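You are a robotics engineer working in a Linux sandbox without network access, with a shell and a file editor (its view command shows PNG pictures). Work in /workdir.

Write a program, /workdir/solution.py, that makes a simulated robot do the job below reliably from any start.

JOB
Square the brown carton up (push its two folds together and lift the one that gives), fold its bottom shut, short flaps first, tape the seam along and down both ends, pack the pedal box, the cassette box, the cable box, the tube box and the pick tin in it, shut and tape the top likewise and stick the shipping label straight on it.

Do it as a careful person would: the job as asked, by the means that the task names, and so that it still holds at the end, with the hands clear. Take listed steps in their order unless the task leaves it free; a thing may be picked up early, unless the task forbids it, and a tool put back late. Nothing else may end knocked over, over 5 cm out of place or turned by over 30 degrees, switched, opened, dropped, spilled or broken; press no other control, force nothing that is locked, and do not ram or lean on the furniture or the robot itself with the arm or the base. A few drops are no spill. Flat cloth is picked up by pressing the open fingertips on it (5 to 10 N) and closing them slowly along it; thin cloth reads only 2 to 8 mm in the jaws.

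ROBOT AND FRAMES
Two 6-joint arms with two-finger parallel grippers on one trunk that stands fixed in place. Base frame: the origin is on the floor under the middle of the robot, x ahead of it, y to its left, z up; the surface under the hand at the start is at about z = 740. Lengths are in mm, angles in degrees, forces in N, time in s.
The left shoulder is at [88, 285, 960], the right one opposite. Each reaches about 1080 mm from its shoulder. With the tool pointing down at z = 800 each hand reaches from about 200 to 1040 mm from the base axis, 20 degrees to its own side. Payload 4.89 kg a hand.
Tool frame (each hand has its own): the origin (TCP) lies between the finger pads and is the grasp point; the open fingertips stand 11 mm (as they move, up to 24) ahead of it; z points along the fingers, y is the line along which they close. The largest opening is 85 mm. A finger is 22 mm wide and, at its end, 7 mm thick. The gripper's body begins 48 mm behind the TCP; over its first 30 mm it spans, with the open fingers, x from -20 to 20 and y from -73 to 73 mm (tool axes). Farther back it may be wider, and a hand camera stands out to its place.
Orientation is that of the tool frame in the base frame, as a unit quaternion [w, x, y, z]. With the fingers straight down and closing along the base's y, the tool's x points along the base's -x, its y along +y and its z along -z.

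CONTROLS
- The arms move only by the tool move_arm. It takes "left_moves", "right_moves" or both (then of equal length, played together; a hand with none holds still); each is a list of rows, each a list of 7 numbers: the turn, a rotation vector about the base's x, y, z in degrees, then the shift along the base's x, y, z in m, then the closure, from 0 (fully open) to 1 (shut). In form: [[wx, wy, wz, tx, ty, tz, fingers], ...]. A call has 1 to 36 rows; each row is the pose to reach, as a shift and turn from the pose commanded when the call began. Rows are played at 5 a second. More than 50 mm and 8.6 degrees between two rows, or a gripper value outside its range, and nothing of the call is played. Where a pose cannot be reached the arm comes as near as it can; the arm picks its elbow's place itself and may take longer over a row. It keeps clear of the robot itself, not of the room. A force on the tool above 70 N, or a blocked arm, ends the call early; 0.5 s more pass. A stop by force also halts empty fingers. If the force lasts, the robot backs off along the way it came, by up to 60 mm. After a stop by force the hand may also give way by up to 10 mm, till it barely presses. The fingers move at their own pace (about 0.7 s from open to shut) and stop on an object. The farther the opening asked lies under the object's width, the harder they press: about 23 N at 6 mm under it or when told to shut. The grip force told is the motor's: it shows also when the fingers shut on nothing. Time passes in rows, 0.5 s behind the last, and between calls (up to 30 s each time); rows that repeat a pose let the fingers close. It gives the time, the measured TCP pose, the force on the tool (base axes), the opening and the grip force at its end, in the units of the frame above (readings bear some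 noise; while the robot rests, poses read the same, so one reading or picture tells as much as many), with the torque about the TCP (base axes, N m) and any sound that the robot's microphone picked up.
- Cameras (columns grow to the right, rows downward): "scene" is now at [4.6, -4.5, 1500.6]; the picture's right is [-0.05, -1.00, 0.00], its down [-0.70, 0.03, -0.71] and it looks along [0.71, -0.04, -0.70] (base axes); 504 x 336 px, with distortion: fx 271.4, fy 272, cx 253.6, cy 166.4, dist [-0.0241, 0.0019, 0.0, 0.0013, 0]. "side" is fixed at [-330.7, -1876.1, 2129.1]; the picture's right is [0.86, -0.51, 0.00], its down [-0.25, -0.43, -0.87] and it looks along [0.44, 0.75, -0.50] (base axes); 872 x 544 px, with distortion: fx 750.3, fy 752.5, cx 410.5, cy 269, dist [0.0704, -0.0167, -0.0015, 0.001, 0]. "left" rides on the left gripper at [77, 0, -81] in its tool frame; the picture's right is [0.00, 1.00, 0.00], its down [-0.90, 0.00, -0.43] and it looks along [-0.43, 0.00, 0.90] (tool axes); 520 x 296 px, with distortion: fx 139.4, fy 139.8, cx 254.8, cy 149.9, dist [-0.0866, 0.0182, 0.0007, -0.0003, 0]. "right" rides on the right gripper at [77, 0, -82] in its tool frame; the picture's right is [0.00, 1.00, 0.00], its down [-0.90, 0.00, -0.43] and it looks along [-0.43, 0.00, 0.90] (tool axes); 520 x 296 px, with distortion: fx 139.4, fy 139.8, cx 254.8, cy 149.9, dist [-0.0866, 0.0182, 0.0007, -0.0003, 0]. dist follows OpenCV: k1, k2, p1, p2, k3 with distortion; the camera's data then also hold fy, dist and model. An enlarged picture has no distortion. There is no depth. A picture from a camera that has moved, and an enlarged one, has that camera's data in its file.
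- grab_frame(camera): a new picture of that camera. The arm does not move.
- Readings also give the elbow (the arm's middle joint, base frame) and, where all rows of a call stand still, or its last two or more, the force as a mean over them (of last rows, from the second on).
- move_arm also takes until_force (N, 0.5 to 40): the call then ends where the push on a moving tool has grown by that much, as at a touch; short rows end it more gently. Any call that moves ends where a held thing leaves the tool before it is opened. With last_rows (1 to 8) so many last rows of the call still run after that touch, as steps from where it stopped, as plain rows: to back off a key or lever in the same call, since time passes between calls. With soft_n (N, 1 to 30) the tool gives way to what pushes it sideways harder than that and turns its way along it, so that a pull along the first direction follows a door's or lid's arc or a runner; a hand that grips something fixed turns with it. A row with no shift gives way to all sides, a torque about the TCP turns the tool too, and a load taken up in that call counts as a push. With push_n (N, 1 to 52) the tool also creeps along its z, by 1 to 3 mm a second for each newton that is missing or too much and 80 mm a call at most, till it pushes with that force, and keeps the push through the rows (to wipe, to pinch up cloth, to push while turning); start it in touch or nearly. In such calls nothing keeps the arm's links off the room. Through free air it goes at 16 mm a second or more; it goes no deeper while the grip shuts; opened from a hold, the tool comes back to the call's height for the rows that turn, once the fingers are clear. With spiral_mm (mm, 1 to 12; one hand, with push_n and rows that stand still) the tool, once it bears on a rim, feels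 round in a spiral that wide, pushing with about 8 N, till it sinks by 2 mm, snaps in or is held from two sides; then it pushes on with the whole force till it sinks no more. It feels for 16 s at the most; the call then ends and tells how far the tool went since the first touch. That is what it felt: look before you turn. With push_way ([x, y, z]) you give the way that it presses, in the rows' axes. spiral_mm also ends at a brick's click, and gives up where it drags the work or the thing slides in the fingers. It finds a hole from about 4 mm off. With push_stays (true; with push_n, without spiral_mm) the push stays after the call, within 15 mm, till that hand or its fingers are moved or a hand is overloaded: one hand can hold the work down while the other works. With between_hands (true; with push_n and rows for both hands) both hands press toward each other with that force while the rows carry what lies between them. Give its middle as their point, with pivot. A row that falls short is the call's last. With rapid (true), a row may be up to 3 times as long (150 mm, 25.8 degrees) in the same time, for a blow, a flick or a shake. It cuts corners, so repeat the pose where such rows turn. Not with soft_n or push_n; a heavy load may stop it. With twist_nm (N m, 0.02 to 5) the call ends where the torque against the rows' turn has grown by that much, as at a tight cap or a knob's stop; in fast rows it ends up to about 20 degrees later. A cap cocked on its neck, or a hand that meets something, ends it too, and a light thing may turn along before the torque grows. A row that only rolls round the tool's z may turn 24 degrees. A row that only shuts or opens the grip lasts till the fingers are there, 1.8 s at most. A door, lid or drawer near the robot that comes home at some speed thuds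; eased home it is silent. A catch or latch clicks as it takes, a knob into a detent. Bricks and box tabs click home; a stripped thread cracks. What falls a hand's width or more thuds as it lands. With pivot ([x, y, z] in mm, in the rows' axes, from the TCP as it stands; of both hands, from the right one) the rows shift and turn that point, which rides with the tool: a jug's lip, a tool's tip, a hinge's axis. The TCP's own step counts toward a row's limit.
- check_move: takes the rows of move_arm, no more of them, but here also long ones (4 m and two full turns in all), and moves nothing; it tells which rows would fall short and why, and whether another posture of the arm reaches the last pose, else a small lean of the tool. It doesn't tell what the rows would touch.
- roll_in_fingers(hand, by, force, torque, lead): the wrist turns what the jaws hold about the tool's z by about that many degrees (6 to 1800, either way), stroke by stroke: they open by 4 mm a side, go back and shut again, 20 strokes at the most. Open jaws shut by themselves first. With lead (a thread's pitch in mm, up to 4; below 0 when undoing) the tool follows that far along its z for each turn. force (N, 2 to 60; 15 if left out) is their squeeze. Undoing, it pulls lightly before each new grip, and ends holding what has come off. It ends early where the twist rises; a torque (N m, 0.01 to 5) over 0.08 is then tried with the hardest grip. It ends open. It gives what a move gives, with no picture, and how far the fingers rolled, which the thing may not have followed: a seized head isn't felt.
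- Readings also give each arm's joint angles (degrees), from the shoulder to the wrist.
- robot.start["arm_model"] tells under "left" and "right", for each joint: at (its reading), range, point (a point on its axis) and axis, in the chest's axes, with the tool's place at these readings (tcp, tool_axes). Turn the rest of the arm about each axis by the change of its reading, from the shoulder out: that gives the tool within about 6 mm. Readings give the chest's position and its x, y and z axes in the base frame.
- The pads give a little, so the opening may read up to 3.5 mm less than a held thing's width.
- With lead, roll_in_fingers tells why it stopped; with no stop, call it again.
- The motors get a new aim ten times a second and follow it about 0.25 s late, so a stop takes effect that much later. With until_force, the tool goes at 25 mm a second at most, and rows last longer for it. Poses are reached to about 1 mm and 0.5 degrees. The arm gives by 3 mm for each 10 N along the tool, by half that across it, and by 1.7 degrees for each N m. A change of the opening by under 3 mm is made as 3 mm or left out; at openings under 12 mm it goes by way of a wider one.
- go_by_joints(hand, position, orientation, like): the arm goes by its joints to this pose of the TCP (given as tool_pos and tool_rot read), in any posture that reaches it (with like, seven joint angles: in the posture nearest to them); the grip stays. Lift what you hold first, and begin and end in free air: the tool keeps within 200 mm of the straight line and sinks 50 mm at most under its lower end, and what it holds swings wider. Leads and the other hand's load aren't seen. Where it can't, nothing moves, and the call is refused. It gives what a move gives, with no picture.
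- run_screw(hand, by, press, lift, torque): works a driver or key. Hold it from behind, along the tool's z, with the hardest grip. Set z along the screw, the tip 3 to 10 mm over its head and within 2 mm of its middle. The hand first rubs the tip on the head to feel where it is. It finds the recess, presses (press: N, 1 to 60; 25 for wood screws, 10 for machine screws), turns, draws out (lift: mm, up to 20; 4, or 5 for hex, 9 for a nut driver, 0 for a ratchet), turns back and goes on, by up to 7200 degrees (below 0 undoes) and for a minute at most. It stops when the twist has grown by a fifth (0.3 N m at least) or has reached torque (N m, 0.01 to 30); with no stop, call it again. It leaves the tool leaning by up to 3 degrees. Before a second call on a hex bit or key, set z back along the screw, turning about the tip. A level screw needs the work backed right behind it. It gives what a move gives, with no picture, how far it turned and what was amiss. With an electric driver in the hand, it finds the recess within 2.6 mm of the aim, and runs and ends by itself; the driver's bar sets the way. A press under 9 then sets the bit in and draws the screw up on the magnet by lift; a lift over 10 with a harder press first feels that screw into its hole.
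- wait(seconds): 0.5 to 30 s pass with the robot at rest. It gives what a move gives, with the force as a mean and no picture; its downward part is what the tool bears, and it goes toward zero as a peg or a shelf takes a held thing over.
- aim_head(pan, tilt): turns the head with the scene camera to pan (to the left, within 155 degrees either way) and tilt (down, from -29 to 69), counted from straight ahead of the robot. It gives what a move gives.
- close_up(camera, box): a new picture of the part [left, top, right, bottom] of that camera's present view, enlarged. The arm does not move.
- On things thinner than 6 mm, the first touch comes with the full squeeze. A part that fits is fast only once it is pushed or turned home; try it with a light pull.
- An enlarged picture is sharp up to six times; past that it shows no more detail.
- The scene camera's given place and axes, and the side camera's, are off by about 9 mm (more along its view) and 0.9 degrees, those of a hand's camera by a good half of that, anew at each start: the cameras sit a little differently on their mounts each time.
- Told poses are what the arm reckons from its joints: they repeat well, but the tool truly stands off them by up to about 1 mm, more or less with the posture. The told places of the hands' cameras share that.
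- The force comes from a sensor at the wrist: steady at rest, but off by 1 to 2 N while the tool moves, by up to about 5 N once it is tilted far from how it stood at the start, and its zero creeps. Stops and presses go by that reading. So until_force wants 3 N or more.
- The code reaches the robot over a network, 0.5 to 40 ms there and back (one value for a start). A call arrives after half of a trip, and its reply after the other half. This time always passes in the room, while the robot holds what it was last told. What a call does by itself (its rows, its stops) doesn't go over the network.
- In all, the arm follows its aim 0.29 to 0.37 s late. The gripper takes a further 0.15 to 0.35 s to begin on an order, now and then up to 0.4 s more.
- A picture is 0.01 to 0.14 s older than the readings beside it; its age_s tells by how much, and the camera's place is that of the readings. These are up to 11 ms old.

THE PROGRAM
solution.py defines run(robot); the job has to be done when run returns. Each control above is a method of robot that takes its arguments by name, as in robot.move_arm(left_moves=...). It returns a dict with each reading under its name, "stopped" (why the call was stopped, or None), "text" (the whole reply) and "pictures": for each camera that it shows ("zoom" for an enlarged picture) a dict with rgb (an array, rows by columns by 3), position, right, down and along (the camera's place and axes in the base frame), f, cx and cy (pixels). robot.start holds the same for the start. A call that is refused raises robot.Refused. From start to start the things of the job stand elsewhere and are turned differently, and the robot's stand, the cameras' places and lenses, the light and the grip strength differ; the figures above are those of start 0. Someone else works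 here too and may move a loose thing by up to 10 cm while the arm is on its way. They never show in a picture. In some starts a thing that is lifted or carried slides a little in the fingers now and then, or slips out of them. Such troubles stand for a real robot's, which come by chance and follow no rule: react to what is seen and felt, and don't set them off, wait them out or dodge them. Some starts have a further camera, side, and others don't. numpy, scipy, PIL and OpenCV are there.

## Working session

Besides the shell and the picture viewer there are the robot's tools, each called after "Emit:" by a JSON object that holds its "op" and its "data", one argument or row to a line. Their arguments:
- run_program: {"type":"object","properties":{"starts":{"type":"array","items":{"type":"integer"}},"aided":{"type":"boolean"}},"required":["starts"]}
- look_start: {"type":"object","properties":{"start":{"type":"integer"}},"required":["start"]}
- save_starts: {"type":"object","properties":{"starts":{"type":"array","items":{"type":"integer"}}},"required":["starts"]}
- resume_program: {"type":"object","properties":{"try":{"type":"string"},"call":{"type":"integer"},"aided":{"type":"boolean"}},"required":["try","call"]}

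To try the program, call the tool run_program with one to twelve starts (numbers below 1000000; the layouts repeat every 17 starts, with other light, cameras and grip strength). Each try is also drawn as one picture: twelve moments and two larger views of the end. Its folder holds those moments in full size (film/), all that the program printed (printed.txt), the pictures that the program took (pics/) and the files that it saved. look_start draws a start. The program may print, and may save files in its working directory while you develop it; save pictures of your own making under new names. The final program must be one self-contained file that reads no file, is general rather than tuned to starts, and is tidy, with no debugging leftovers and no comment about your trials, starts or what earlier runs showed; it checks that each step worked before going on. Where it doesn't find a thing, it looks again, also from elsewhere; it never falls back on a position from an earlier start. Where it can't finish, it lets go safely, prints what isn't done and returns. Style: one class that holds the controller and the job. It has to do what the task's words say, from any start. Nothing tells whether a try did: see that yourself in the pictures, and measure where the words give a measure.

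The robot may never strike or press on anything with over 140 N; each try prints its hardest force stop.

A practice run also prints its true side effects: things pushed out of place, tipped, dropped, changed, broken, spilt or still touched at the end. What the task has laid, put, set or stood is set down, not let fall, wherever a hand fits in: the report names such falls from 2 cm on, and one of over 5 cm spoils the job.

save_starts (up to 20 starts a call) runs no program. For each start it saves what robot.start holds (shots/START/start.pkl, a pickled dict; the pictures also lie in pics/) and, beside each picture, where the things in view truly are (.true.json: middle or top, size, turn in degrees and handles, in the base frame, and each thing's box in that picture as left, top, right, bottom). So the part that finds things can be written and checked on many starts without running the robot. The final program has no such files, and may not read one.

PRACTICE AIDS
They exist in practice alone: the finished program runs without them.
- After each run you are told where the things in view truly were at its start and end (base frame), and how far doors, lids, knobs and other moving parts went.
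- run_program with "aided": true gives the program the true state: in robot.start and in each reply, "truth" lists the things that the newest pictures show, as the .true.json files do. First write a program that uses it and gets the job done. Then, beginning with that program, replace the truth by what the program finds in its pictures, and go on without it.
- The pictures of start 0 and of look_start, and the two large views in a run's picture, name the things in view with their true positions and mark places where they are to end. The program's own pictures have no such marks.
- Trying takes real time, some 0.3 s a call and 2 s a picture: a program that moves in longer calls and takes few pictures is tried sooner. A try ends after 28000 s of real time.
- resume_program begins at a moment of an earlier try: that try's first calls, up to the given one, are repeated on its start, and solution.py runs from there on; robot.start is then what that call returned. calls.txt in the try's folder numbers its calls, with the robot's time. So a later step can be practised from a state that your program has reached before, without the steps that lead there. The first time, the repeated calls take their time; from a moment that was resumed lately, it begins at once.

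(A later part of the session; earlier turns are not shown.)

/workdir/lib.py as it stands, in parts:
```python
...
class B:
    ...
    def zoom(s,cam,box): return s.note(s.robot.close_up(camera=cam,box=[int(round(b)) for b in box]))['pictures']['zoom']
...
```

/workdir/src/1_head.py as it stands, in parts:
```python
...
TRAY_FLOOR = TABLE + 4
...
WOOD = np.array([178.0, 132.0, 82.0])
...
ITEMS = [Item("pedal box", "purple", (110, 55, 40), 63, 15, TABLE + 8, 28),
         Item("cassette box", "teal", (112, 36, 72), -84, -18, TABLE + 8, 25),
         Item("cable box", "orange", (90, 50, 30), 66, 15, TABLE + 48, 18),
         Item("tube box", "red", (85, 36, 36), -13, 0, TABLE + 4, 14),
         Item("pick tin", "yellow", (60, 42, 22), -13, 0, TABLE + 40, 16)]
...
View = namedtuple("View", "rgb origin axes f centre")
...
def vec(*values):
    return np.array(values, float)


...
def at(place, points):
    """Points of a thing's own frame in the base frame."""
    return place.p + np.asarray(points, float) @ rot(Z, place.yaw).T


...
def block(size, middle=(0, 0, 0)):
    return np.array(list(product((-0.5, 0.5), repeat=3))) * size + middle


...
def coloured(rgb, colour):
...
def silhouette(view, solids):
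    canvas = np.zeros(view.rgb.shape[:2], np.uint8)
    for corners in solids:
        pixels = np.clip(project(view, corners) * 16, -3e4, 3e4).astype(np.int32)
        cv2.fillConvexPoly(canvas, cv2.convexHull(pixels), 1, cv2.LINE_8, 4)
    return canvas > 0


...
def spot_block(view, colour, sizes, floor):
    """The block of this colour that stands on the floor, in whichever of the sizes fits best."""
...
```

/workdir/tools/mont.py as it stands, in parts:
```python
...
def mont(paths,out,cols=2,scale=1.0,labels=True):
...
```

```bash
cd /workdir && cat stages.py
```

```text
from lib import *
TZ=740.
def tip(w): y=37-(85.4-w)/2; return 11+np.sqrt(57.5**2-y*y)-44
def G(w): return 1-w/85
def sind(a): return np.sin(np.radians(a))
def cosd(a): return np.cos(np.radians(a))
def flat_pose(b):
    t=b.T['inside']; R=rot(Z,t['yaw']+90); return V(*t['top'][:2],0)+R@V(45,-75,0),t['yaw']+90
def wall(b):
    for k in sorted(('left wall','right wall','back wall'),key=lambda k:-b.T.get(k,{'stamp':-1})['stamp']):
        return b.T[k]['now'] if k!='back wall' else 180-b.T[k]['now']
def drag(b,c2,yaw2):
    c,yaw=flat_pose(b); e=rot(Z,yaw)@Y; e2=rot(Z,yaw2)@Y
    b.go2([(c+e*110+Z*800,down(0),1)],[(c-e*110+Z*800,down(0),1)])
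    b.go2([(c+e*110+Z*772.5,)],[(c-e*110+Z*774,)],v=10); b.st('press')
    b.go2([(c2+e2*110+Z*772.5,down(yaw2-yaw))],[(c2-e2*110+Z*774,down(yaw2-yaw))],v=15); b.st('dragged')
    b.go2([(b.p[L]+Z*60,)],[(b.p[Rr]+Z*60,)]); print(flat_pose(b))
def poke(h,yaw,edge,t):
    """pose that puts the inner corner of the shut fingertips at edge"""
    s=1 if h==L else -1; R=rot(Z,yaw)@rot(X,-s*t)@DOWN
    return edge-R@V(0,-7*s,24),R,1
def square(b,end=90):
    c,yaw=flat_pose(b); e=rot(Z,yaw)@Y
    def both(A,C,tl=15,tr=15): return [poke(L,yaw,A,tl)],[poke(Rr,yaw,C,tr)]
    l,r=both(c+e*194+Z*800,c-e*194+Z*800); l2,r2=both(c+e*194+Z*748,c-e*194+Z*748)
    b.go2(l+l2,r+r2)
    A=c+e*184+Z*(TZ+4); C=c-e*184+Z*(TZ+7.5)
    b.go2(*both(A+e*10,C-e*10)); b.go2(*both(A-e*2,C+e*2),v=4); b.st('sq')
    def at(a,d):
        shift=-e*74*(1-cosd(a)); tl=15+25*np.clip((a-45)/40,0,1)
        return both(A+shift-e*d+Z*(14*(sind(tl)-sind(15))),C+shift+e*(148*(1-cosd(a))+d)+Z*(148*(sind(a)-sind(2))),tl)
    for seq in [[(8,4),(16,8),(26,4)],[(35,2),(45,1.5),(55,1),(65,0),(75,0),(end,0)]]:
        l,r=[],[]
        for a,d in seq: x=at(a,d); l+=x[0]; r+=x[1]
        sync2(b,l,r,v=10); print(f'a{a} d{d} wall {wall(b)} dist {np.linalg.norm(b.pos(L)-b.pos(Rr)):.1f}',b.F(L),b.F(Rr))
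    return c+Z*(TZ+78),yaw
def sync2(b,l,r,v=40,w=8,**kw):
    """way points of both hands, reached together"""
    out={L:[],Rr:[]}; cur={h:(b.p[h],b.R[h],b.g[h]) for h in out}
    for wl,wr in zip(l,r):
        nx={}
        for h,q in ((L,wl),(Rr,wr)):
            q=tuple(q)+(None,)*3; nx[h]=tuple(c if a is None else a for a,c in zip(q,cur[h]))
        d={h:Rot.from_matrix(nx[h][1]@cur[h][1].T).as_rotvec() for h in out}
        n=int(max(1,*[np.ceil(np.linalg.norm(nx[h][0]-cur[h][0])/v-1e-6) for h in out],*[np.ceil(np.degrees(np.linalg.norm(d[h]))/w-1e-6) for h in out]))
        for h in out:
            for k in range(1,n+1): out[h].append((cur[h][0]+(nx[h][0]-cur[h][0])*k/n,Rot.from_rotvec(d[h]*k/n).as_matrix()@cur[h][1],cur[h][2]+(nx[h][2]-cur[h][2])*k/n))
        cur=nx
    return b.play(out,**kw)
def on_plane(mid,n,R,w):
    """pose with the middle of the fingertips over mid and their foremost corner on the plane through mid (n points into the plane)"""
    reach=max(np.dot(n,R@V(a,c,0)) for a in (-11,11) for c in (-w/2-7,w/2+7))
    return mid-n*reach-R@V(0,0,tip(w)),R,G(w)
def handover(b,c,yaw,p0=-60):
    Rz=rot(Z,yaw); e=Rz@Y
    hp=hold_pose(L,c,yaw,p0,114+12)
    b.go(L,(b.p[L]+e*15+Z*40,),(hp[0]+e*10+Z*10,hp[1]),hold_pose(L,c,yaw,p0,114+10),hold_pose(L,c,yaw,p0,115),v=20); b.st(f'left holds {wall(b)}')
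    R0=b.R[Rr]; R1=hold_pose(Rr,c,yaw,0,0)[1]; d=Rot.from_matrix(R1@R0.T).as_rotvec()
    w=c-e*116; way=[on_plane(w+Z*73,e,R0,0),on_plane(w+Z*60,e,R0,0)]
    way+=[on_plane(w+Z*60,e,Rot.from_rotvec(d*k/12).as_matrix()@R0,0) for k in range(1,13)]
    up=Rz@rot(Y,p0)@X*np.sign(-p0)
    for k in range(1,9): way.append(on_plane(w+Z*60+(up*42-Z*60)*k/8,e,hold_pose(Rr,c,yaw,p0*k/8,0)[1],0))
    for k in range(1,7): way.append(on_plane(w+up*42*(1-k/6),e,hold_pose(Rr,c,yaw,p0,0)[1],85*k/6))
    b.go(Rr,*way,v=8,w=8.5); b.st(f'right holds {wall(b)}')
def hold_pose(h,c,yaw,pitch,gap,tilt=30,w=85):
    """pitch: 0 = fingers down, -90 = fingers forward; gap = distance of the fingertip edges from the middle"""
    s=1 if h==L else -1
    Rw=rot(Z,yaw)@rot(Y,pitch); R=Rw@rot(X,-s*tilt)@down(-90*s)
    return c+Rw@Y*s*gap+R@V(11,0,-tip(w)),R,G(w)
def holds(c,yaw,pitch,gap,shear=0):
    Rw=rot(Z,yaw)@rot(Y,pitch); out=[]
    for h,sg in ((L,1),(Rr,-1)):
        p,R,g=hold_pose(h,c,yaw,pitch,gap); out.append((p,R,g))
    return out
def turn(b,c,yaw,c2,yaw2,p0=-60,p1=30,lift=75,pre=25,squeeze=4,overfold=0):
    def both(*a): return [hold_pose(L,*a)],[hold_pose(Rr,*a)]
    if pre:
        l,r=both(c,yaw,p0,114+pre)
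        b.go2([(l[0][0]+Z*110,l[0][1],0)]+l,[(r[0][0]+Z*110,r[0][1],0)]+r); b.st('pre')
    b.go2(*both(c,yaw,p0,114-squeeze),v=6); b.st(f'held wall {wall(b)}')
    l,r=both(c+Z*lift,yaw,p0,114-squeeze)
    for k in range(1,13):
        f=k/12; cc=c+(c2-c)*f; cc[2]=c[2]+lift+(c2[2]+20-c[2]-lift)*f
        a=both(cc,yaw+(yaw2-yaw)*f,p0+(p1-p0)*f,114-squeeze); l+=a[0]; r+=a[1]
    sync2(b,l,r,v=25); b.st('turned'); b.carton()
    if overfold:
        l,r=[],[]; Rz=rot(Z,yaw2)
        for a in list(np.linspace(0,overfold,6)[1:])+list(np.linspace(overfold,0,6)[1:]):
            d=Rz@V(110*sind(a),-110*(1-cosd(a)),0)
            l.append(hold_pose(L,cc+d,yaw2,p1,114-squeeze)); r.append(hold_pose(Rr,cc-d,yaw2,p1,114-squeeze))
        sync2(b,l[:5],r[:5],v=10); b.st(f'over {wall(b)}'); sync2(b,l[5:],r[5:],v=10); b.st(f'back {wall(b)}')
    b.go2(*both(c2-Z*10,yaw2,p1,114-squeeze),v=5,until_force=3); b.st('down')
    cc=c2+Z*(b.pos(L)[2]-hold_pose(L,c2,yaw2,p1,114)[0][2]); print('set at',cc)
    b.go2(*both(cc,yaw2,p1,114+30),v=8); b.st('rel'); b.carton()
def edge_pose(edge,n,R,w=0):
    """pose whose fingertip corner foremost along n lies at the height and depth of edge (middle of the tips in the third direction)"""
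    cs=[R@V(a,c,0) for a in (-11,11) for c in (-w/2-7,w/2+7)]
    return edge-n*max(np.dot(n,q) for q in cs)-R@V(0,0,tip(w)),R,G(w)
def flap_pose(hinge,inw,a,r,R,w=0,off=4):
    """fingertips on the outer face of a flap turned a degrees inward, r from its hinge"""
    along=inw*sind(a)+Z*cosd(a); n=inw*cosd(a)-Z*sind(a)
    return edge_pose(hinge+along*r-n*off,n,R,w)
def face(half,a,r): return half-r*sind(a)+4*cosd(a), r*cosd(a)+4*sind(a)
def hold_long(c,yaw,H,up,y=30,w=64,tilt=25):
    Rz=rot(Z,yaw); R=Rz@rot(X,-tilt)@down(-90)
    return c+Rz@Y*y+Z*(H+8+up)-R@V(11,0,tip(w)),R,G(w)
def crease(b,c,yaw,H,deep=100,w=40):
    Rz=rot(Z,yaw); ex,ey=Rz@X,Rz@Y
    def S(h,a,back=0,up=0):
        s=1 if h==L else -1; R=Rz@rot(X,-25*s)@down(-90*s)
        d,z=face(110,a,60); n=-s*ey*cosd(a)-Z*sind(a)
        return edge_pose(c+ey*s*(d+back)+Z*(H+z+up)+n*2*a/90,n,R,w)
    def both(seq): return [S(L,*a) for a in seq],[S(Rr,*a) for a in seq]
    l,r=both([(0,25,70),(0,15)])
    sync2(b,l,r)
    sync2(b,*both([(a,) for a in list(range(0,deep,10))+[deep]]),v=15); b.st('crease'); b.carton(1)
    sync2(b,*both([(80,),(60,),(40,),(30,20,30)]),v=30)
def shut(b,c,yaw,H,pics=True):
    """c: carton middle (z=0), H: height of the short flaps' hinges"""
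    Rz=rot(Z,yaw); ex,ey=Rz@X,Rz@Y; name='front bottom flap' if H>880 else 'front top flap'
    crease(b,c,yaw,H)
    RB=Rz@rot(X,55)@down(90)
    def A(a,back=0,up=0,t=24):
        RA=Rz@rot(X,-t)@down(-173)
        d,z=face(110,a,63); return c+ex*33+ey*(d+back+2*cosd(a))+Z*(H+z+up)-RA@V(0,-46,tip(85)),RA,0
    def Bs(a,back=0,up=0):
        d,z=face(110,a,58); n=ey*cosd(a)-Z*sind(a)
        return edge_pose(c-ex*6-ey*(d+back)+Z*(H+z+up)+n*3*a/90,n,RB)
    sync2(b,[(b.p[L]+Z*30,),A(35,10,60),A(35)],[(b.p[Rr]+Z*30,),Bs(35,20,60),Bs(35)]); b.carton(1)
    seq=list(range(40,91,10))
    sync2(b,[A(a) for a in seq+[94]]+[A(94+3*k/6,t=24-4*k) for k in range(1,7)],[Bs(a) for a in seq+[99]*7],v=15); b.st('pivot'); b.carton(1)
    RB2=Rz@rot(Y,-25)@rot(X,30)@down(90)
    def Bl(a,y=-42,back=0,up=0):
        d,z=face(74,a,68-6*min(a,30)/30); n=ex*cosd(a)-Z*sind(a)
        return edge_pose(c+ey*y-ex*(d+back)+Z*(H+4+z+up)+n*3*a/90,n,RB2)
    p=b.p[Rr]
    b.go(Rr,(p-ey*45+Z*35,),(p-ey*90+Z*40,),Bl(0,-160,30),Bl(0,-42,25),Bl(0,-42,5))
    pA=b.p[L]; seq=(0,5,10,15,20,30,40,50,60,70,80,90)
    r=sync2(b,[(pA-Z*6*min(a,40)/40,) for a in seq],[Bl(a) for a in seq],v=15,until_force=14); b.st(f'long1'); b.carton(1)
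    if r['stopped'] or b.T[name]['now']<60: b.zoom_at('scene',c+Z*H,500); return
    RA2=Rz@rot(X,-25)@down(-90); w=36
    def Al(a,back=0,up=0):
        d,z=face(74,a,65-(65-74+w/2)*min(a,60)/60); return c+ey*30+ex*(d-w/2+back)+Z*(H+4+z+up)-RA2@V(11,0,tip(w)),RA2,G(w)
    b.go2([(b.p[L]+Z*100,),Al(0,12,60),Al(0,12)],[(b.p[Rr]-Z*7,)],v=40); b.st('B presses'); b.carton(1)
    b.go(L,*[Al(a) for a in list(range(0,91,10))+[94]],v=15,until_force=15); b.st('long2'); b.carton(1)
    b.go(Rr,(b.p[Rr]+Z*30-ey*30,),(b.p[Rr]+Z*80-ey*150,)); b.st('held'); b.carton(1); b.zoom_at('scene',c+Z*H,500)
ROLLER=V(233,-33,0)
def gun_grip(u=40,tau=30,w=4):
    """tool pose in the gun's frame"""
    return V(u,0,w),rot(Y,-tau)@down(180)
def gun_at(roller,yaw,lean):
    """gun frame (origin, axes) with its roller's middle at roller, travelling along the carton's +y, handle leaning ahead"""
    R=rot(Z,yaw)@rot(X,-lean)@np.column_stack([-Z,-Y,-X]); return roller-R@ROLLER,R
def tool_of(gun,grip): return gun[0]+gun[1]@grip[0],gun[1]@grip[1]
def overfold(b,cc,yaw,p1=30,amount=48):
    l,r=[],[]; Rz=rot(Z,yaw)
    for a in list(np.linspace(0,amount,9)[1:])+list(np.linspace(amount,0,9)[1:]):
        d=Rz@V(110*sind(a),-110*(1-cosd(a)),0)
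        l.append(hold_pose(L,cc+d,yaw,p1,110)); r.append(hold_pose(Rr,cc-d,yaw,p1,110))
    sync2(b,l,r,v=12)
def carry(b,cc,yaw,p,c2,yaw2,p2,n=8,gap=110):
    a=[(cc+(c2-cc)*f,yaw+(yaw2-yaw)*f,p+(p2-p)*f,gap) for f in np.linspace(0,1,n+1)[1:]]
    sync2(b,[hold_pose(L,*x) for x in a],[hold_pose(Rr,*x) for x in a],v=20)
def let_go(b,cc,yaw,p):
    sync2(b,[hold_pose(L,cc,yaw,p,110),hold_pose(L,cc,yaw,p,144)],[hold_pose(Rr,cc,yaw,p,110),hold_pose(Rr,cc,yaw,p,144)],v=6)
def take_gun(b,home,tau=48,u=45):
    g=gun_grip(u,tau,2); p,R=tool_of(home,g)
    b.go(Rr,(b.p[Rr]+Z*30,),(p+Z*190,down(90)),(p+Z*110,tool_of(home,gun_grip(u,20))[1],G(45)),(p+Z*45,R),(p,)); b.grip(Rr,G(8),4); b.st('gripped')
    b.go(Rr,(p+Z*70,),v=15); b.st('lifted'); print(b.T['red tape gun'])
    return g
def gun_in_hand(b,g):
    t=b.T['red tape gun']; R=b.ori(Rr); p=b.pos(Rr); Rg=R@g[1].T
    print('   gun: handle off',Rg.T@(V(*t['handles'][0])-(p-Rg@g[0])),'centre',Rg.T@(V(*t['centre'])-(p-Rg@g[0])),b.n-t['stamp'],'w',b.W(Rr),'M',b.M(Rr))
def shut2(b,c,yaw,H,near0=0):
    Rz=rot(Z,yaw+180); ex,ey=Rz@X,Rz@Y; w=40
    def S(h,a,back=0,up=0):
        s=1 if h==Rr else -1; t=40 if h==L else 10*min(a,60)/60; R=Rz@rot(X,-t*s)@down(-90*s)
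        d,z=face(110,a,62); n=-s*ey*cosd(a)-Z*sind(a)
        return edge_pose(c+ey*s*(d+back)+Z*(H+z+up)+n*2*a/90,n,R,w)
    def both(seq): return [S(L,*a) for a in seq],[S(Rr,*a) for a in seq]
    sync2(b,*both([(0,22,0),(0,10)]))
    sync2(b,*both([(a,) for a in range(0,101,10)]),v=15); b.st('crease'); b.carton(1)
    RB=Rz@rot(X,55)@down(90)
    def A(a,back=0,up=0,t=14):
        RA=Rz@rot(X,-t)@down(180)
        d,z=face(110,a,63); return c+ex*33+ey*(d+back+2*cosd(a))+Z*(H+z+up)-RA@V(0,-46,tip(85)),RA,0
    def Bs(a,back=0,up=0):
        d,z=face(110,a,58); n=ey*cosd(a)-Z*sind(a)
        return edge_pose(c-ex*6-ey*(d+back)+Z*(H+z+up)+n*3*a/90,n,RB)
    l,r=both([(80,),(60,),(40,),(30,10,25)])
    sync2(b,l+[Bs(35,10,35),Bs(35)],r+[A(35,0,35,0),A(35,t=0)],v=30); b.carton(1)
    seq=list(range(40,91,10))
    sync2(b,[Bs(a) for a in seq+[99]*5],[A(a,t=min(14,(a-35)*.7)) for a in seq+[94]]+[A(94+3*k/4,t=14-3.5*k) for k in range(1,5)],v=15); b.st('pivot'); b.carton(1)
    RB2=Rz@rot(Y,-25)@rot(X,30)@down(90)
    def Bl(a,y=-42,back=0,up=0):
        d,z=face(74,a,68-6*min(a,30)/30); n=ex*cosd(a)-Z*sind(a)
        return edge_pose(c+ey*y-ex*(d+back)+Z*(H+4+z+up)+n*3*a/90,n,RB2)
    p=b.p[L]
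    b.go(L,(p-ey*45+Z*35,),(p-ey*90+Z*40,),Bl(0,-160,30),Bl(0,-42,25),Bl(0,-42,5))
    pA=b.p[Rr]; seq=(0,5,10,15,20,30,40,50,60,70,80,90)
    r=sync2(b,[Bl(a) for a in seq],[(pA-Z*6*min(a,40)/40,) for a in seq],v=15,until_force=14); b.st(f'long1'); b.carton(1)
    if r['stopped']: b.zoom_at('scene',c+Z*H,500); raise SystemExit
    RA2=Rz@rot(X,-25)@down(-90); w=36
    def Al(a,back=0,up=0):
        d,z=face(74,a,65-(65-74+w/2)*np.clip(a,0,60)/60); return c+ey*30+ex*(d-w/2+back)+Z*(H+4+z+up)-RA2@V(11,0,tip(w)),RA2,G(w)
    b.go2([(b.p[L]-Z*7,)],[(b.p[Rr]+Z*100,),Al(near0,12,50),Al(near0,12)],v=40); b.st('B presses'); b.carton(1)
    b.go(Rr,*[Al(a) for a in list(range(near0,91,10))+[94]],v=15,until_force=15); b.st('long2'); b.carton(1)
    b.go(L,(b.p[L]+Z*25-ey*10,),hold_long(c,yaw,H,15,40,40),hold_long(c,yaw,H,-5,40,40),v=20); b.st('left holds')
    b.go(Rr,(b.p[Rr]+Z*30+ey*15,),(b.p[Rr]+Z*50+ey*40+ex*150,)); b.st('held'); b.carton(1)
def side_hold(top,yaw,up=0,az=30,tilt=55,ey=45):
    Rz=rot(Z,yaw); R=Rz@rot(Z,az)@rot(Y,tilt)@down(0)
    return edge_pose(top+Rz@V(58,ey,up),-Z,R)
def tape(b,top,yaw,g):
    Rz=rot(Z,yaw)
    def P(y,z,l): return tool_of(gun_at(top+Rz@V(0,y,z),yaw,l),g)
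    b.go(Rr,(b.p[Rr]+Z*80,),P(-165,-20,-5),P(-145,-55,-5)); b.st('before wall'); F0=b.F(Rr)
    def rep(t): print(t,'F',Rz.T@(b.F(Rr)-F0),'L',Rz.T@b.F(L),pose(b),[l for l in b.r['text'].split('\n') if 'heard' in l])
    b.go(Rr,P(-121,-55,-5),v=6); rep('wall')
    b.go(Rr,P(-121,-8,-5),P(-118,4,-5),P(-110,10,-5),P(-20,10,0),v=10); rep('top')
    b.go(L,(b.p[L]+Z*20+Rz@V(0,10,0),),side_hold(top,yaw,20)); b.go(L,side_hold(top,yaw,-9),v=6); rep('side hold')
    b.go(Rr,P(60,10,25),P(108,10,42),v=12); rep('end')
    b.go(Rr,P(116,9,45),P(124,9,48),P(131,4,52),P(131,-6,52),P(122,-8,52),P(122,-55,52),v=6); rep('down')
    for l in (48,45,42,39,36):
        b.go(Rr,P(122,-55,l),w=1.5); rep(l)
        if 'snap' in b.r['text']: break
    b.go(Rr,P(150,-52,l+3),v=10); rep('off')
def put_gun(b,home,g):
    p,R=tool_of(home,g)
    b.go(Rr,(b.p[Rr]+Z*130,),(p+Z*330,),(p+Z*200,R),(p+Z*15,)); b.go(Rr,(p-Z*3,),v=5,until_force=4); b.st('gun down')
    b.grip(Rr,G(50),3); b.go(Rr,(p+Z*60,),(p+Z*200,),(p+Z*220,down(90)))
def seize(b,c,yaw,pitch,high=False):
    l,r=hold_pose(L,c,yaw,pitch,140),hold_pose(Rr,c,yaw,pitch,140)
    if high: sync2(b,[(l[0]+Z*130,l[1],0),l],[(r[0]+Z*130,r[1],0),r])
    else: sync2(b,[l],[r])
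    carry(b,c,yaw,pitch,c,yaw,pitch,n=1); b.st('seized')
def flip(b,c,yaw,c2,yaw2):
    seize(b,c+Z*866,yaw,-60,True)
    carry(b,c+Z*866,yaw,-60,c+Z*897,yaw,-60,n=2); carry(b,c+Z*897,yaw,-60,c2+Z*897,0,30,n=12); carry(b,c2+Z*897,0,30,c2+Z*818,0,30,n=8); let_go(b,c2+Z*818,0,30); b.carton(1)
    carry(b,c2+Z*818,0,30,c2+Z*818,0,-60,gap=140,n=12); seize(b,c2+Z*818,0,-60)
    carry(b,c2+Z*818,0,-60,c2+Z*850,0,-60,n=2); carry(b,c2+Z*850,0,-60,c2+Z*850,0,30,n=12); carry(b,c2+Z*850,0,30,c2+Z*795,0,30,n=6); let_go(b,c2+Z*795,0,30); b.carton(1)
    carry(b,c2+Z*795,0,30,c2+Z*795,0,-20,gap=140); seize(b,c2+Z*795,0,-20)
    carry(b,c2+Z*795,0,-20,c2+Z*801,0,-20,n=1); carry(b,c2+Z*801,0,-20,c2+Z*801,yaw2,-20); carry(b,c2+Z*801,yaw2,-20,c2+Z*795,yaw2,-20,n=2); let_go(b,c2+Z*795,yaw2,-20); b.carton(1)
def splay(b,c,yaw,amount=75):
    Rz=rot(Z,yaw); ex,ey=Rz@X,Rz@Y
    def pinch(h,up=0,a=0,w=30):
        s=1 if h==L else -1; T=Rz@rot(Y,s*a)
        return c+ex*74*s+ey*35*s+Z*843.5+T@V(2*s,0,45+24+up),T@down(-90*s),G(w)
    sync2(b,[(b.p[L]+Z*150,),pinch(L,55),pinch(L)],[(b.p[Rr]+Z*150,),pinch(Rr,55),pinch(Rr)]); b.st('straddle')
    b.play({h:[(b.p[h],b.R[h],1)]*3 for h in (L,Rr)}); b.st('pinched')
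    b.go(Rr,*[pinch(Rr,0,a,0) for a in np.linspace(0,amount,10)[1:]]); b.st('bent'); b.carton(1)
    b.go(Rr,*[pinch(Rr,0,a,0) for a in np.linspace(amount,amount/2,5)[1:]]); b.st('eased'); b.carton(1)
    b.grip(Rr,G(30),3); b.go(Rr,pinch(Rr,65,amount/2)); b.st('right off'); b.carton(1)
    b.grip(L,G(30),3); b.go2([pinch(L,65)],[(V(600,-300,1050),down(90))]); b.carton(1)
# name, width, height, grip depth, place of the inner/lower edge, lean, floor
ITEMS=[('pedal box',55,40,28,36,15,748),('cassette box',36,72,25,-66,-18,748),('cable box',50,30,18,42,15,788),('tube box',36,36,14,-31,0,744),('pick tin',42,22,16,-34,0,780)]
def pack(b,c,yaw,which=range(5)):
    Rz=rot(Z,yaw)
    for i in which:
        name,w,h,deep,edge,lean,floor=ITEMS[i]; t=b.T[name]; p=V(*t['centre'][:2],744+h-deep+tip(w))
        a=(t['yaw']+90)%180-90; R=down(a)
        b.go(L,(V(*b.p[L][:2],1020),),(V(*p[:2],1020),R,G(w+16)),(p+Z*50,),(p,)); b.grip(L,G(w-8),4); F0=b.F(L)
        b.go(L,(p+Z*20,),v=10); b.st(name+' lifted',[L])
        R=Rz@rot(X,lean)@DOWN; side=1 if (lean>0 or lean==0) else -1
        q=c+Rz@X*(6 if lean else 12)+Rz@Y*edge+Z*floor-R@V(0,-side*w/2,h-deep+tip(w))
        top=q-R[:,2]*(1000-q[2])/-R[2,2]
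        b.go(L,(V(*p[:2],1000),),(top,R),(q-R[:,2]*25,)); r=b.go(L,(q-Z*3,),v=8,until_force=4); b.st(f'set {q}',[L])
        b.grip(L,G(w+8),3); b.go(L,(q-R[:,2]*40,),v=10); b.go(L,(top,))
        print('   ',{k:((Rz.T@(V(*t['centre'])-c)).round(),t['yaw']-yaw,t['tilt']) for k,t in b.T.items() if k in [x[0] for x in ITEMS[:i+1]]},pose(b))
def pose(b):
    """middle and yaw of the standing carton from the freshest wall"""
    k=max(('brown carton','back wall','left wall','right wall'),key=lambda k:(b.T.get(k,{'stamp':-1})['stamp'],k=='brown carton')); t=b.T[k]; p=V(*t['centre'][:2],0)
    if k!='brown carton': return k,p
    yaw=(t['yaw']+90)%180; ex=rot(Z,yaw)@X
    return p-ex*76*np.sign((p-V(700,0,0))@ex),yaw
```

```bash
cd /workdir && cat kin.py && cat tools/layouts.py tools/mont.py tools/last.sh && ls runs/047_start21 runs/047_start21/pics runs/047_start18/pics && cat runs/047_start21/calls.txt | cut -c1-150
```

```text
from lib import *
M=pickle.load(open('/workdir/shots/0/start.pkl','rb'))['arm_model']; J=[0,1,3,4,5,6]
class Arm:
    def __init__(s,h):
        m=M[h]; s.at=V(*m['at'])[J]; s.rng=np.array(m['range'])[J]; s.pt=np.array(m['point'])[J]+Z*960; s.ax=np.array([unit(m['axis'][j]) for j in J])
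        s.tcp=V(*m['tcp'])+Z*960; s.R0=np.array(m['tool_axes']).T
    def fk(s,q):
        R=np.eye(3); t=np.zeros(3); P=[]; A=[]
        Rs=Rot.from_rotvec(s.ax*np.radians(q-s.at)[:,None]).as_matrix()
        for i in range(6):
            P.append(R@s.pt[i]+t); A.append(R@s.ax[i]); t=t+R@(s.pt[i]-Rs[i]@s.pt[i]); R=R@Rs[i]
        return R@s.tcp+t,R@s.R0,np.array(P),np.array(A)
    def ik(s,p,R,q):
        q=V(*q)
        for it in range(40):
            p0,R0,P,A=s.fk(q); e=np.r_[(p-p0)/300,Rot.from_matrix(R@R0.T).as_rotvec()]
            if np.linalg.norm(e)<1e-3: break
            Jm=np.vstack([np.cross(A,p0-P).T/300,A.T]); d=np.linalg.solve(Jm.T@Jm+1e-4*np.eye(6),Jm.T@e)
            q=q+np.degrees(d*min(1,0.3/np.abs(d).max()))
        return q,np.linalg.norm(e)*300
    def follow(s,poses,q=None):
        q=s.at.copy() if q is None else q; out=[]
        for p,R,*_ in poses:
            p0,R0,_,_=s.fk(q); d=Rot.from_matrix(R@R0.T).as_rotvec(); n=int(max(1,np.linalg.norm(p-p0)/80,np.degrees(np.linalg.norm(d))/15))
            for k in range(1,n+1): q,e=s.ik(p0+(p-p0)*k/n,Rot.from_rotvec(d*k/n).as_matrix()@R0,q)
            out.append((q,e,np.minimum(q-s.rng[:,0],s.rng[:,1]-q)))
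        return out
ARM={h:Arm(h) for h in (L,Rr)}
def show(h,poses,q=None,tag=''):
    for (q,e,m),po in zip(ARM[h].follow(poses,q),poses):
        P=ARM[h].fk(q)[2]
        print(tag,h[0],po[0].round(0),'q',q.round(0),f'err {e:.0f} margin {m.min():.0f}(j{m.argmin()+1})','w1',P[3].round(0),'w2',P[4].round(0),'w3',P[5].round(0))
    return q
class Fake:
    """kinematics-only stand-in for the robot"""
    Refused=Exception; gapmin=15
    def __init__(s,poses=None):
        s.q={h:ARM[h].at.copy() for h in ARM}; s.pose={h:ARM[h].fk(s.q[h])[:2] for h in ARM}; s.t=0; s.n=0; s.g={L:0,Rr:0}
        for h,ps in (poses or {}).items(): s.q[h]=ARM[h].follow(ps)[-1][0]; s.pose[h]=ps[-1][:2]
        s.start=s.reply()
    def reply(s):
        r=dict(t=round(s.t,1),stopped=None,text='',pictures={'zoom':None})
        for h in ARM: r.update({h+'_tool_pos':list(s.pose[h][0]),h+'_tool_rot':R2q(s.pose[h][1]),h+'_wrist_force':[0,0,0],h+'_wrist_torque':[0,0,0],h+'_grip_width':85*(1-s.g[h]),h+'_grip_force':0,h+'_joint angles':list(np.insert(s.q[h],2,0))})
        return r
    def move_arm(s,**a):
        s.n+=1; o=f'call {s.n}'; trace={L:[],Rr:[]}
        for h in ARM:
            rows=a.get(h+'_moves')
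            if not rows: continue
            p0,R0=s.pose[h]; lo=np.full(6,999.); err=0; low=999
            for r in rows:
                p=p0+V(*r[3:6])*1000; R=Rot.from_rotvec(np.radians(r[:3])).as_matrix()@R0
                s.q[h],e=ARM[h].ik(p,R,s.q[h]); err=max(err,e); s.q[h][2]=max(s.q[h][2],3)
                lo=np.minimum(lo,np.minimum(s.q[h]-ARM[h].rng[:,0],ARM[h].rng[:,1]-s.q[h])); low=min(low,ARM[h].fk(s.q[h])[2][3:,2].min())
                lo[4]=min(lo[4],abs(s.q[h][4])); trace[h].append(s.q[h].copy())
            s.pose[h]=p,R; s.g[h]=rows[-1][6]; n=len(rows)
            if lo.min()<20 or err>1 or low<830: o+=f' | {h[0]} j{lo.argmin()+1} margin {lo.min():.0f} err {err:.0f} low {low:.0f} at {p.round()}'
        s.t+=n/5+.5
        if trace[L] or trace[Rr]:
            m=min(gap(caps(L,trace[L][i] if trace[L] else s.q[L]),caps(Rr,trace[Rr][i] if trace[Rr] else s.q[Rr]))+(i,) for i in range(n))
            big=min(gap(caps(L,trace[L][i] if trace[L] else s.q[L])[:3],caps(Rr,trace[Rr][i] if trace[Rr] else s.q[Rr]))[0] for i in range(n))
            if m[0]<s.gapmin or big<45: o+=f' | gap {m[0]:.0f} parts {m[1:]} arm {big:.0f}'
        if '|' in o: print('   FAKE',o)
        return s.reply()
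    def wait(s,**a): return s.reply()
    def close_up(s,**a): return s.reply()
def fake(poses=None):
    import collections
    b=B(Fake(poses)); b.T=collections.defaultdict(lambda:dict(now=90,stamp=-99,top=[0,0,0])); b.zoom_at=lambda *a,**k:None; b.carton=lambda *a:None; b.st=lambda t='',*a:print(t); return b
def caps(h,q):
    p,R,P,A=ARM[h].fk(q); e1=P[2]+A[2]*np.dot(P[1]-P[2],A[2]); z=R[:,2]; w3=p-z*242; w=unit(w3-P[4]); v=unit(P[4]-P[3])
    return [(P[1],e1,55),(e1,P[2],58),(P[2],P[3],42),(P[3]-v*15,P[4],42),(P[4]-w*15,w3,42),(w3-z*15,p-z*100,42),(p-z*60+R[:,1]*48,p-z*60-R[:,1]*48,22),(p-z*40,p+z*12,14),(p+R@V(80,0,-100),p+R@V(40,0,-120),18)]
def segd(a,b,c,d):
    t=np.linspace(0,1,9)[:,None]; P=a+(b-a)*t; u=d-c; s=np.clip((P-c)@u/(u@u+1e-9),0,1)
    return np.linalg.norm(P-(c+s[:,None]*u),axis=1).min()
def gap(A,Bc): return min((segd(a,b,c,d)-r-s,i,j) for i,(a,b,r) in enumerate(A) for j,(c,d,s) in enumerate(Bc))
import json
def truth(i):
    T={}
    for cam in ('side','right','left','scene'):
        try:
            for t in json.load(open(f'/workdir/shots/{i}/pics/000_{cam}.true.json'))['things']: T[t['name']]=t
        except Exception as e: pass
    return T
if __name__=='__main__':
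  for i in range(17):
    T=truth(i)
    def f(n,k='centre'):
        t=T.get(n)
        if not t: return None
        p=t[k][0] if k=='handles' else t[k]
        return [int(p[0]),int(p[1]),int(t['yaw'])]
    print(i,'feeder',f('label feeder'),'label',f('shipping label'),'gun',f('red tape gun','handles'),'tray',f('white order tray'),'carton',f('brown carton inside','top'))
import sys, cv2, numpy as np
def mont(paths,out,cols=2,scale=1.0,labels=True):
    ims=[]
    for p in paths:
        im=cv2.imread(p) if isinstance(p,str) else p
        if scale!=1: im=cv2.resize(im,None,fx=scale,fy=scale,interpolation=cv2.INTER_CUBIC if scale>1 else cv2.INTER_AREA)
        im=im.copy()
        if labels and isinstance(p,str): cv2.putText(im,'/'.join(p.split('/')[-3:])[-34:],(3,12),0,0.42,(0,255,255),1)
        ims.append(im)
    h=max(i.shape[0] for i in ims); w=max(i.shape[1] for i in ims)
    rows=(len(ims)+cols-1)//cols
    M=np.zeros((rows*h,cols*w,3),np.uint8)
    for k,i in enumerate(ims):
        M[k//cols*h:k//cols*h+i.shape[0],k%cols*w:k%cols*w+i.shape[1]]=i
    cv2.imwrite(out,M)
if __name__=='__main__':
    mont(sys.argv[4:],sys.argv[1],int(sys.argv[2]),float(sys.argv[3]))
#!/bin/bash
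# usage: last.sh count cols scale [glob]  -> montage of the last pictures of the last run
R=$(ls -d /workdir/runs/* | sort -V | tail -1); cd /workdir
python3 tools/mont.py tmp/m.png ${2:-3} ${3:-1} $(ls $R/pics/*${4:-zoom}.png | sort -V | tail -${1:-3}); echo $R; tail -1 $R/calls.txt; date +%T
runs/047_start18/pics:
000_left.json
000_left.png
000_right.json
000_right.png
000_scene.json
000_scene.png
000_side.json
000_side.png
003_scene.json
003_scene.png
004_zoom.json
004_zoom.png
005_zoom.json
005_zoom.png
006_zoom.json
006_zoom.png
007_zoom.json
007_zoom.png
008_zoom.json
008_zoom.png
010_zoom.json
010_zoom.png
011_zoom.json
011_zoom.png
013_zoom.json
013_zoom.png
014_zoom.json
014_zoom.png
017_zoom.json
017_zoom.png
018_zoom.json
018_zoom.png
020_zoom.json
020_zoom.png
021_zoom.json
021_zoom.png
023_zoom.json
023_zoom.png
024_zoom.json
024_zoom.png

runs/047_start21:
calls.txt
data.pkl
film
film.png
pics
printed.txt
solution.py

runs/047_start21/pics:
000_left.json
000_left.png
000_right.json
000_right.png
000_scene.json
000_scene.png
000_side.json
000_side.png
003_scene.json
003_scene.png
004_zoom.json
004_zoom.png
005_zoom.json
005_zoom.png
006_zoom.json
006_zoom.png
007_zoom.json
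007_zoom.png
008_zoom.json
008_zoom.png
010_zoom.json
010_zoom.png
011_zoom.json
011_zoom.png
013_zoom.json
013_zoom.png
014_zoom.json
014_zoom.png
017_zoom.json
017_zoom.png
018_zoom.json
018_zoom.png
020_zoom.json
020_zoom.png
021_zoom.json
021_zoom.png
023_zoom.json
023_zoom.png
024_zoom.json
024_zoom.png
027_zoom.json
027_zoom.png
1 2.4 s move_arm
2 3.5 s aim_head
3 3.5 s grab_frame
4 3.6 s close_up
5 3.6 s close_up
6 3.6 s close_up
7 3.7 s close_up
8 3.7 s close_up
9 6.7 s move_arm
10 6.8 s close_up
11 6.8 s close_up
12 8.0 s move_arm
13 8.1 s close_up
14 8.1 s close_up
15 11.1 s move_arm
16 11.1 s close_up
17 11.2 s close_up
18 14.2 s move_arm
19 14.2 s close_up
20 14.3 s close_up
21 15.5 s move_arm
22 15.5 s close_up
23 15.5 s close_up
24 19.8 s move_arm
25 19.8 s close_up
```

```bash
cd /workdir && python3 tools/mont.py tmp/m.png 3 0.8 runs/047_start21/pics/003_scene.png runs/047_start21/pics/00[4-8]_zoom.png runs/047_start18/pics/00[578]_zoom.png runs/047_start31/pics/00[578]_zoom.png && python3 -c "
import cv2;print(cv2.imread('/workdir/runs/047_start21/pics/007_zoom.png').shape)"; cat runs/047_start21/pics/007_zoom.json
```

```text
(332, 504, 3)
{"position": [3.3, -0.2, 1498.3], "right": [-0.0014, -1.0, 0.0], "down": [-0.7203, 0.001, -0.6936], "along": [0.6936, -0.001, -0.7203], "f": 1233.7, "cx": 681.4, "cy": 68.5, "age_s": 0.025}
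```

View /workdir/tmp/m.png

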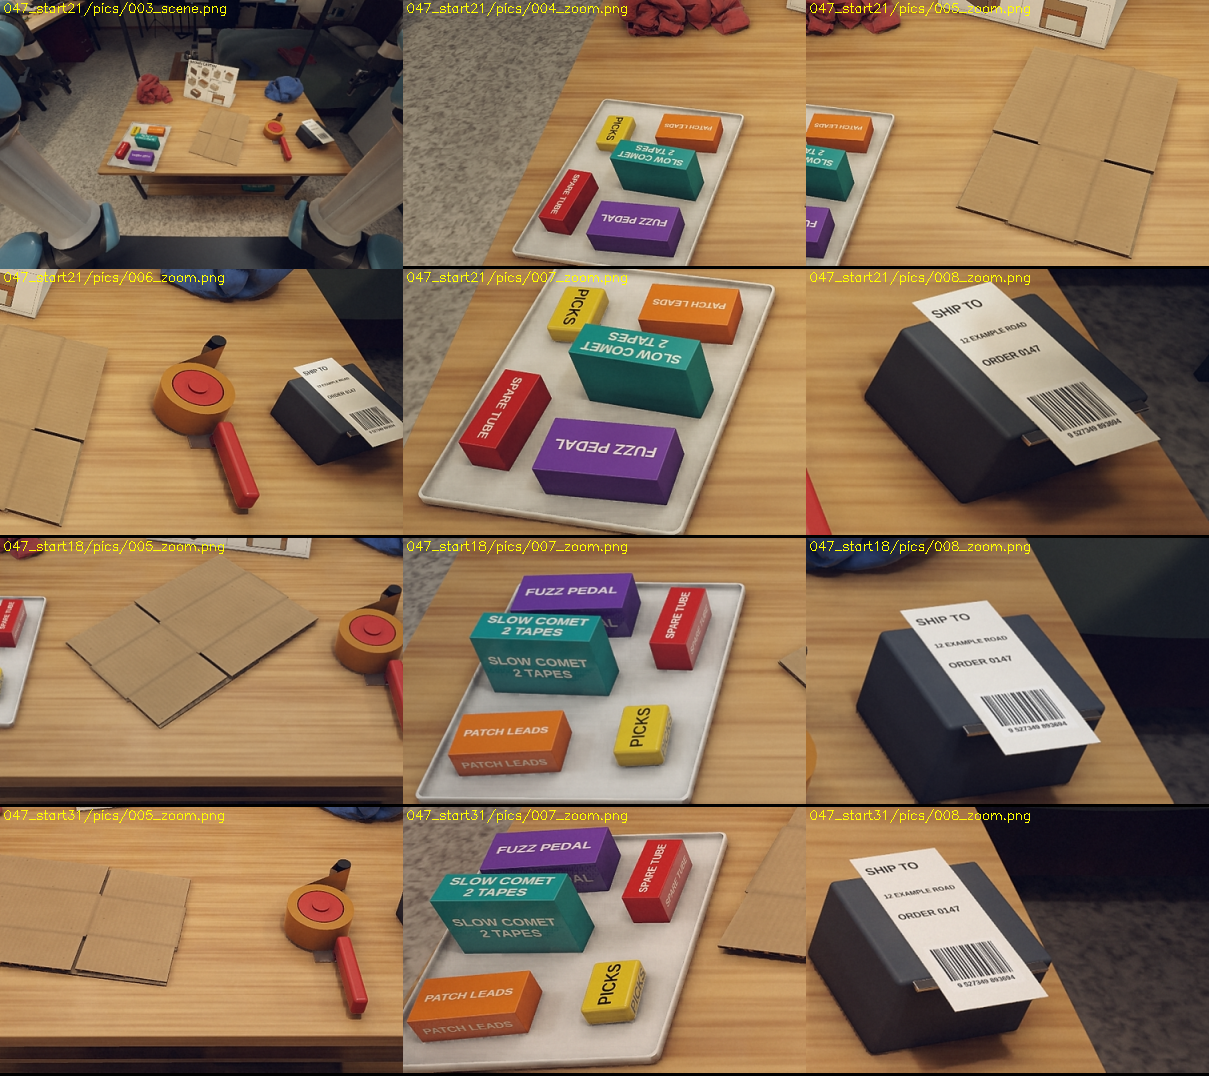

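```bash
cd /workdir && cat > /tmp/vcommon.py <<'E'
import sys; sys.path.insert(0,'/workdir/tools')
exec(open('/workdir/src/1_head.py').read())
from layouts import truth
from mont import mont
import glob,json,time,pickle
np.set_printoptions(precision=1,suppress=True,linewidth=200)
def load(f,gain=None):
    c=json.load(open(f.replace('.png','.json'))); rgb=cv2.imread(f)[:,:,::-1].astype(np.float32)
    if gain is not None: rgb=rgb*gain.astype(np.float32)
    return View(rgb,vec(*c['position']),np.column_stack([c['right'],c['down'],c['along']]),c['f'],vec(c['cx'],c['cy']))
def bgr(v): return np.clip(v.rgb,0,255).astype(np.uint8)[:,:,::-1].copy()
def contour(im,mask,col): cv2.drawContours(im,cv2.findContours(mask.astype(np.uint8),cv2.RETR_LIST,cv2.CHAIN_APPROX_NONE)[0],-1,col,1)
E
cat > /tmp/v2.py <<'E'
exec(open('/tmp/vcommon.py').read())
ims=[]
for d in sorted(glob.glob('/workdir/runs/047*')):
    F=sorted(glob.glob(d+'/pics/*zoom.png'))
    v=load(F[1]); w=np.median(v.rgb[coloured(v.rgb,'wood')],0); gain=WOOD/w
    S=[load(f,gain) for f in F[:5]]
    print(d,w,gain*100)
    im=bgr(S[3]); im2=bgr(S[3])
    for it in ITEMS:
        contour(im,coloured(S[3].rgb,it.colour),(255,255,255))
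        f=spot_block(S[3],it.colour,[it.size],TRAY_FLOOR)
        if f: contour(im2,silhouette(S[3],[at(f.place,block(it.size))]),(0,255,0)); print(it.name,round(f.fit,2),end='; ')
    im3=bgr(S[4]); contour(im3,coloured(S[4].rgb,'white'),(0,0,255)); ims+=[im,im2,im3]
    print()
mont(ims,'/workdir/tmp/m.png',3,1.0)
E
python3 /tmp/v2.py
```

```text
/workdir/runs/047_start18 [177. 138.  97.] [100.6  95.7  84.5]
pedal box 0.93; cassette box 0.98; cable box 0.72; tube box 0.79; pick tin 0.69; 
/workdir/runs/047_start21 [187. 146.  95.] [95.2 90.4 86.3]
pedal box 0.98; cassette box 0.98; cable box 0.97; tube box 0.97; pick tin 0.74; 
/workdir/runs/047_start25 [191. 147.  98.] [93.2 89.8 83.7]
pedal box 0.91; cassette box 0.96; cable box 0.76; tube box 0.95; pick tin 0.64; 
/workdir/runs/047_start31 [194. 146.  97.] [91.8 90.4 84.5]
pedal box 0.96; cassette box 0.99; cable box 0.79; tube box 0.94; pick tin 0.67; 
```

View /workdir/tmp/m.png

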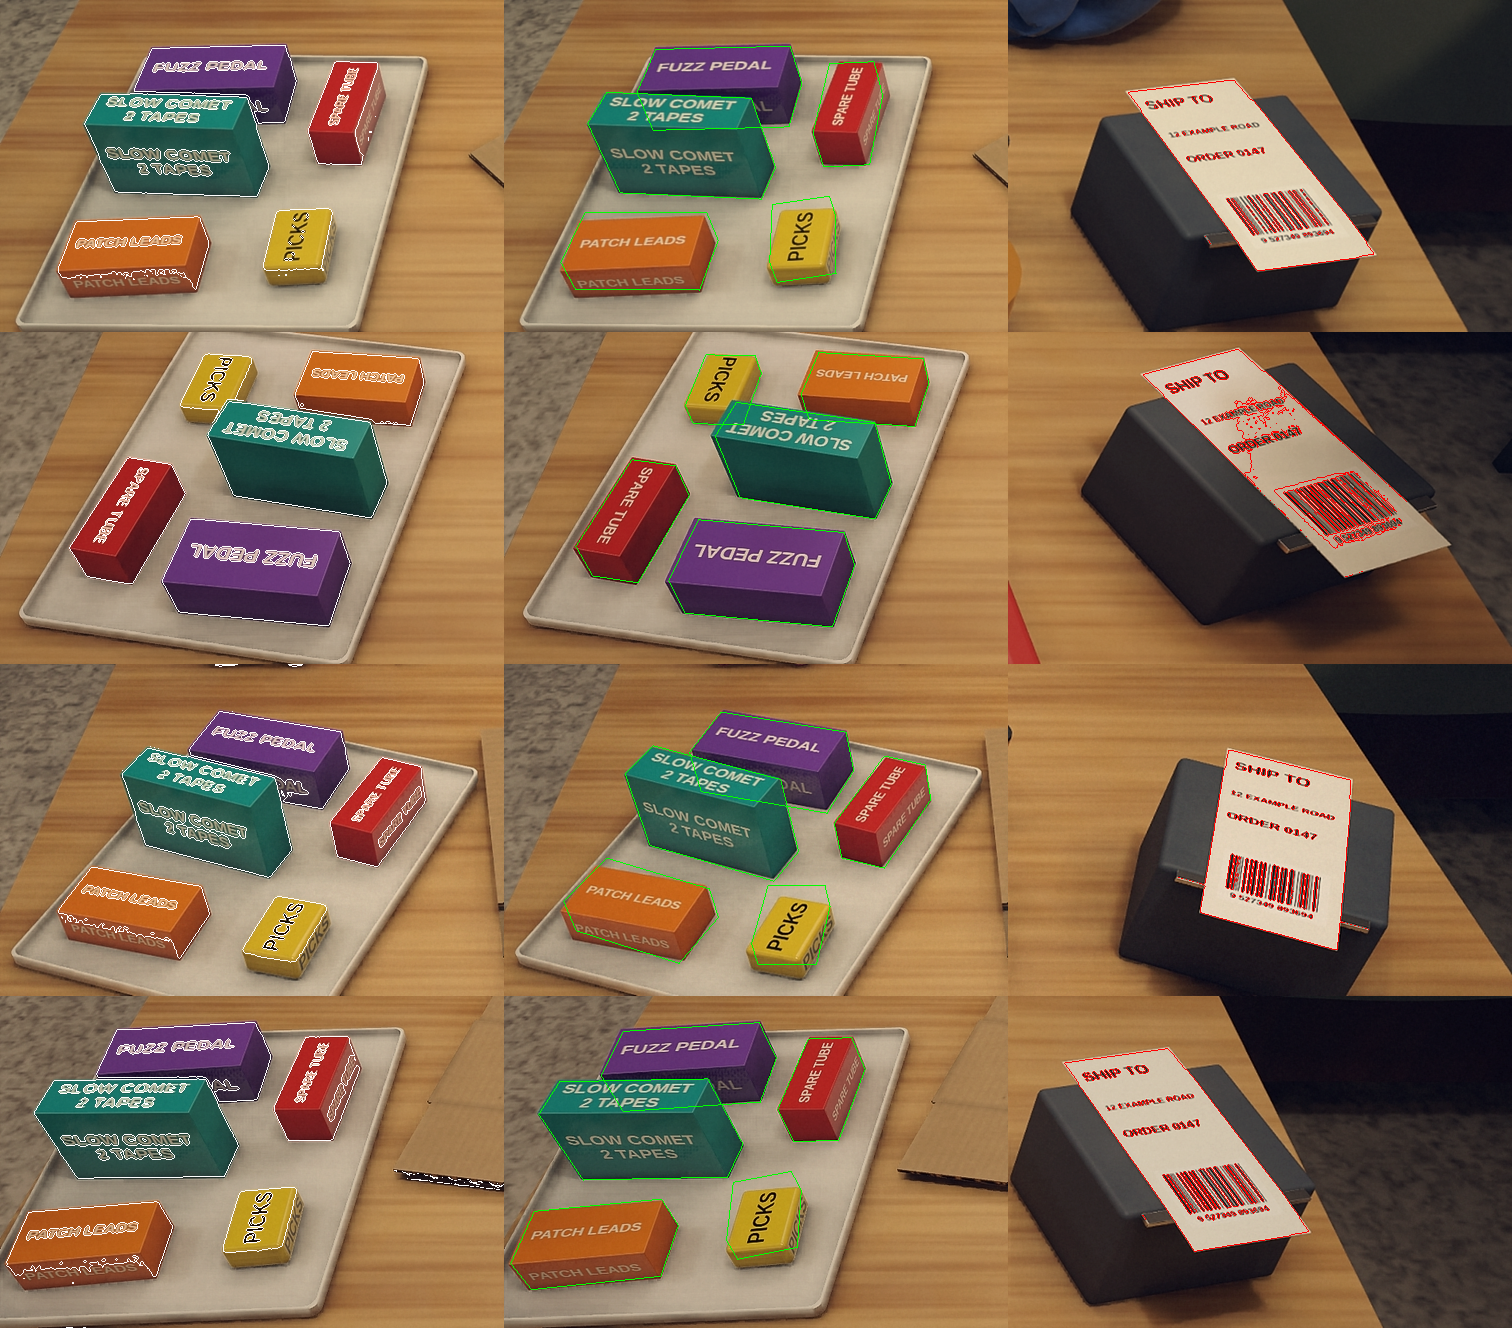

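```bash
cd /workdir && for r in runs/03[4-9]* runs/04[0-6]*; do echo $r $(ls $r/pics/*.png | grep -E "zoom|scene" | xargs -n1 basename 2>/dev/null | tr '\n' ' ' | cut -c1-160); done; ls runs/046*/film
```

```text
runs/034_start0
runs/035_start0 078_zoom.png 080_zoom.png
runs/036_start0
runs/037_start0 082_zoom.png
runs/038_start0 083_zoom.png 120_zoom.png 169_zoom.png
runs/039_start0 122_zoom.png 171_zoom.png
runs/040_start0 125_zoom.png 174_zoom.png
runs/041_start0 172_zoom.png 186_zoom.png
runs/042_start0 187_zoom.png 212_zoom.png 213_zoom.png 216_zoom.png 217_zoom.png
runs/043_start0 188_zoom.png 189_scene.png 194_zoom.png 208_zoom.png 209_zoom.png
runs/044_start0 218_zoom.png 219_zoom.png 220_zoom.png 221_zoom.png
runs/045_start0 211_zoom.png 220_zoom.png 222_zoom.png 224_zoom.png 228_zoom.png 230_zoom.png 232_zoom.png
runs/046_start0 233_zoom.png 235_zoom.png 237_zoom.png 241_zoom.png 244_zoom.png 249_zoom.png 251_zoom.png
00_396s.png
01_396s.png
02_423s.png
03_423s.png
04_423s.png
05_423s.png
06_446s.png
07_446s.png
08_446s.png
09_446s.png
10_461s.png
11_461s.pngls: cannot access 'runs/034_start0/pics/*.png': No such file or directory
ls: cannot access 'runs/036_start0/pics/*.png': No such file or directory
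```

```bash
cd /workdir && python3 tools/mont.py tmp/m.png 4 0.75 runs/035*/pics/078_zoom.png runs/037*/pics/082_zoom.png runs/038*/pics/{083,120,169}_zoom.png runs/040*/pics/125_zoom.png runs/041*/pics/{172,186}_zoom.png runs/043*/pics/{188,208}_zoom.png runs/044*/pics/{218,221}_zoom.png runs/046*/pics/{237,244,249,251}_zoom.png
```

```text
(no output)
```

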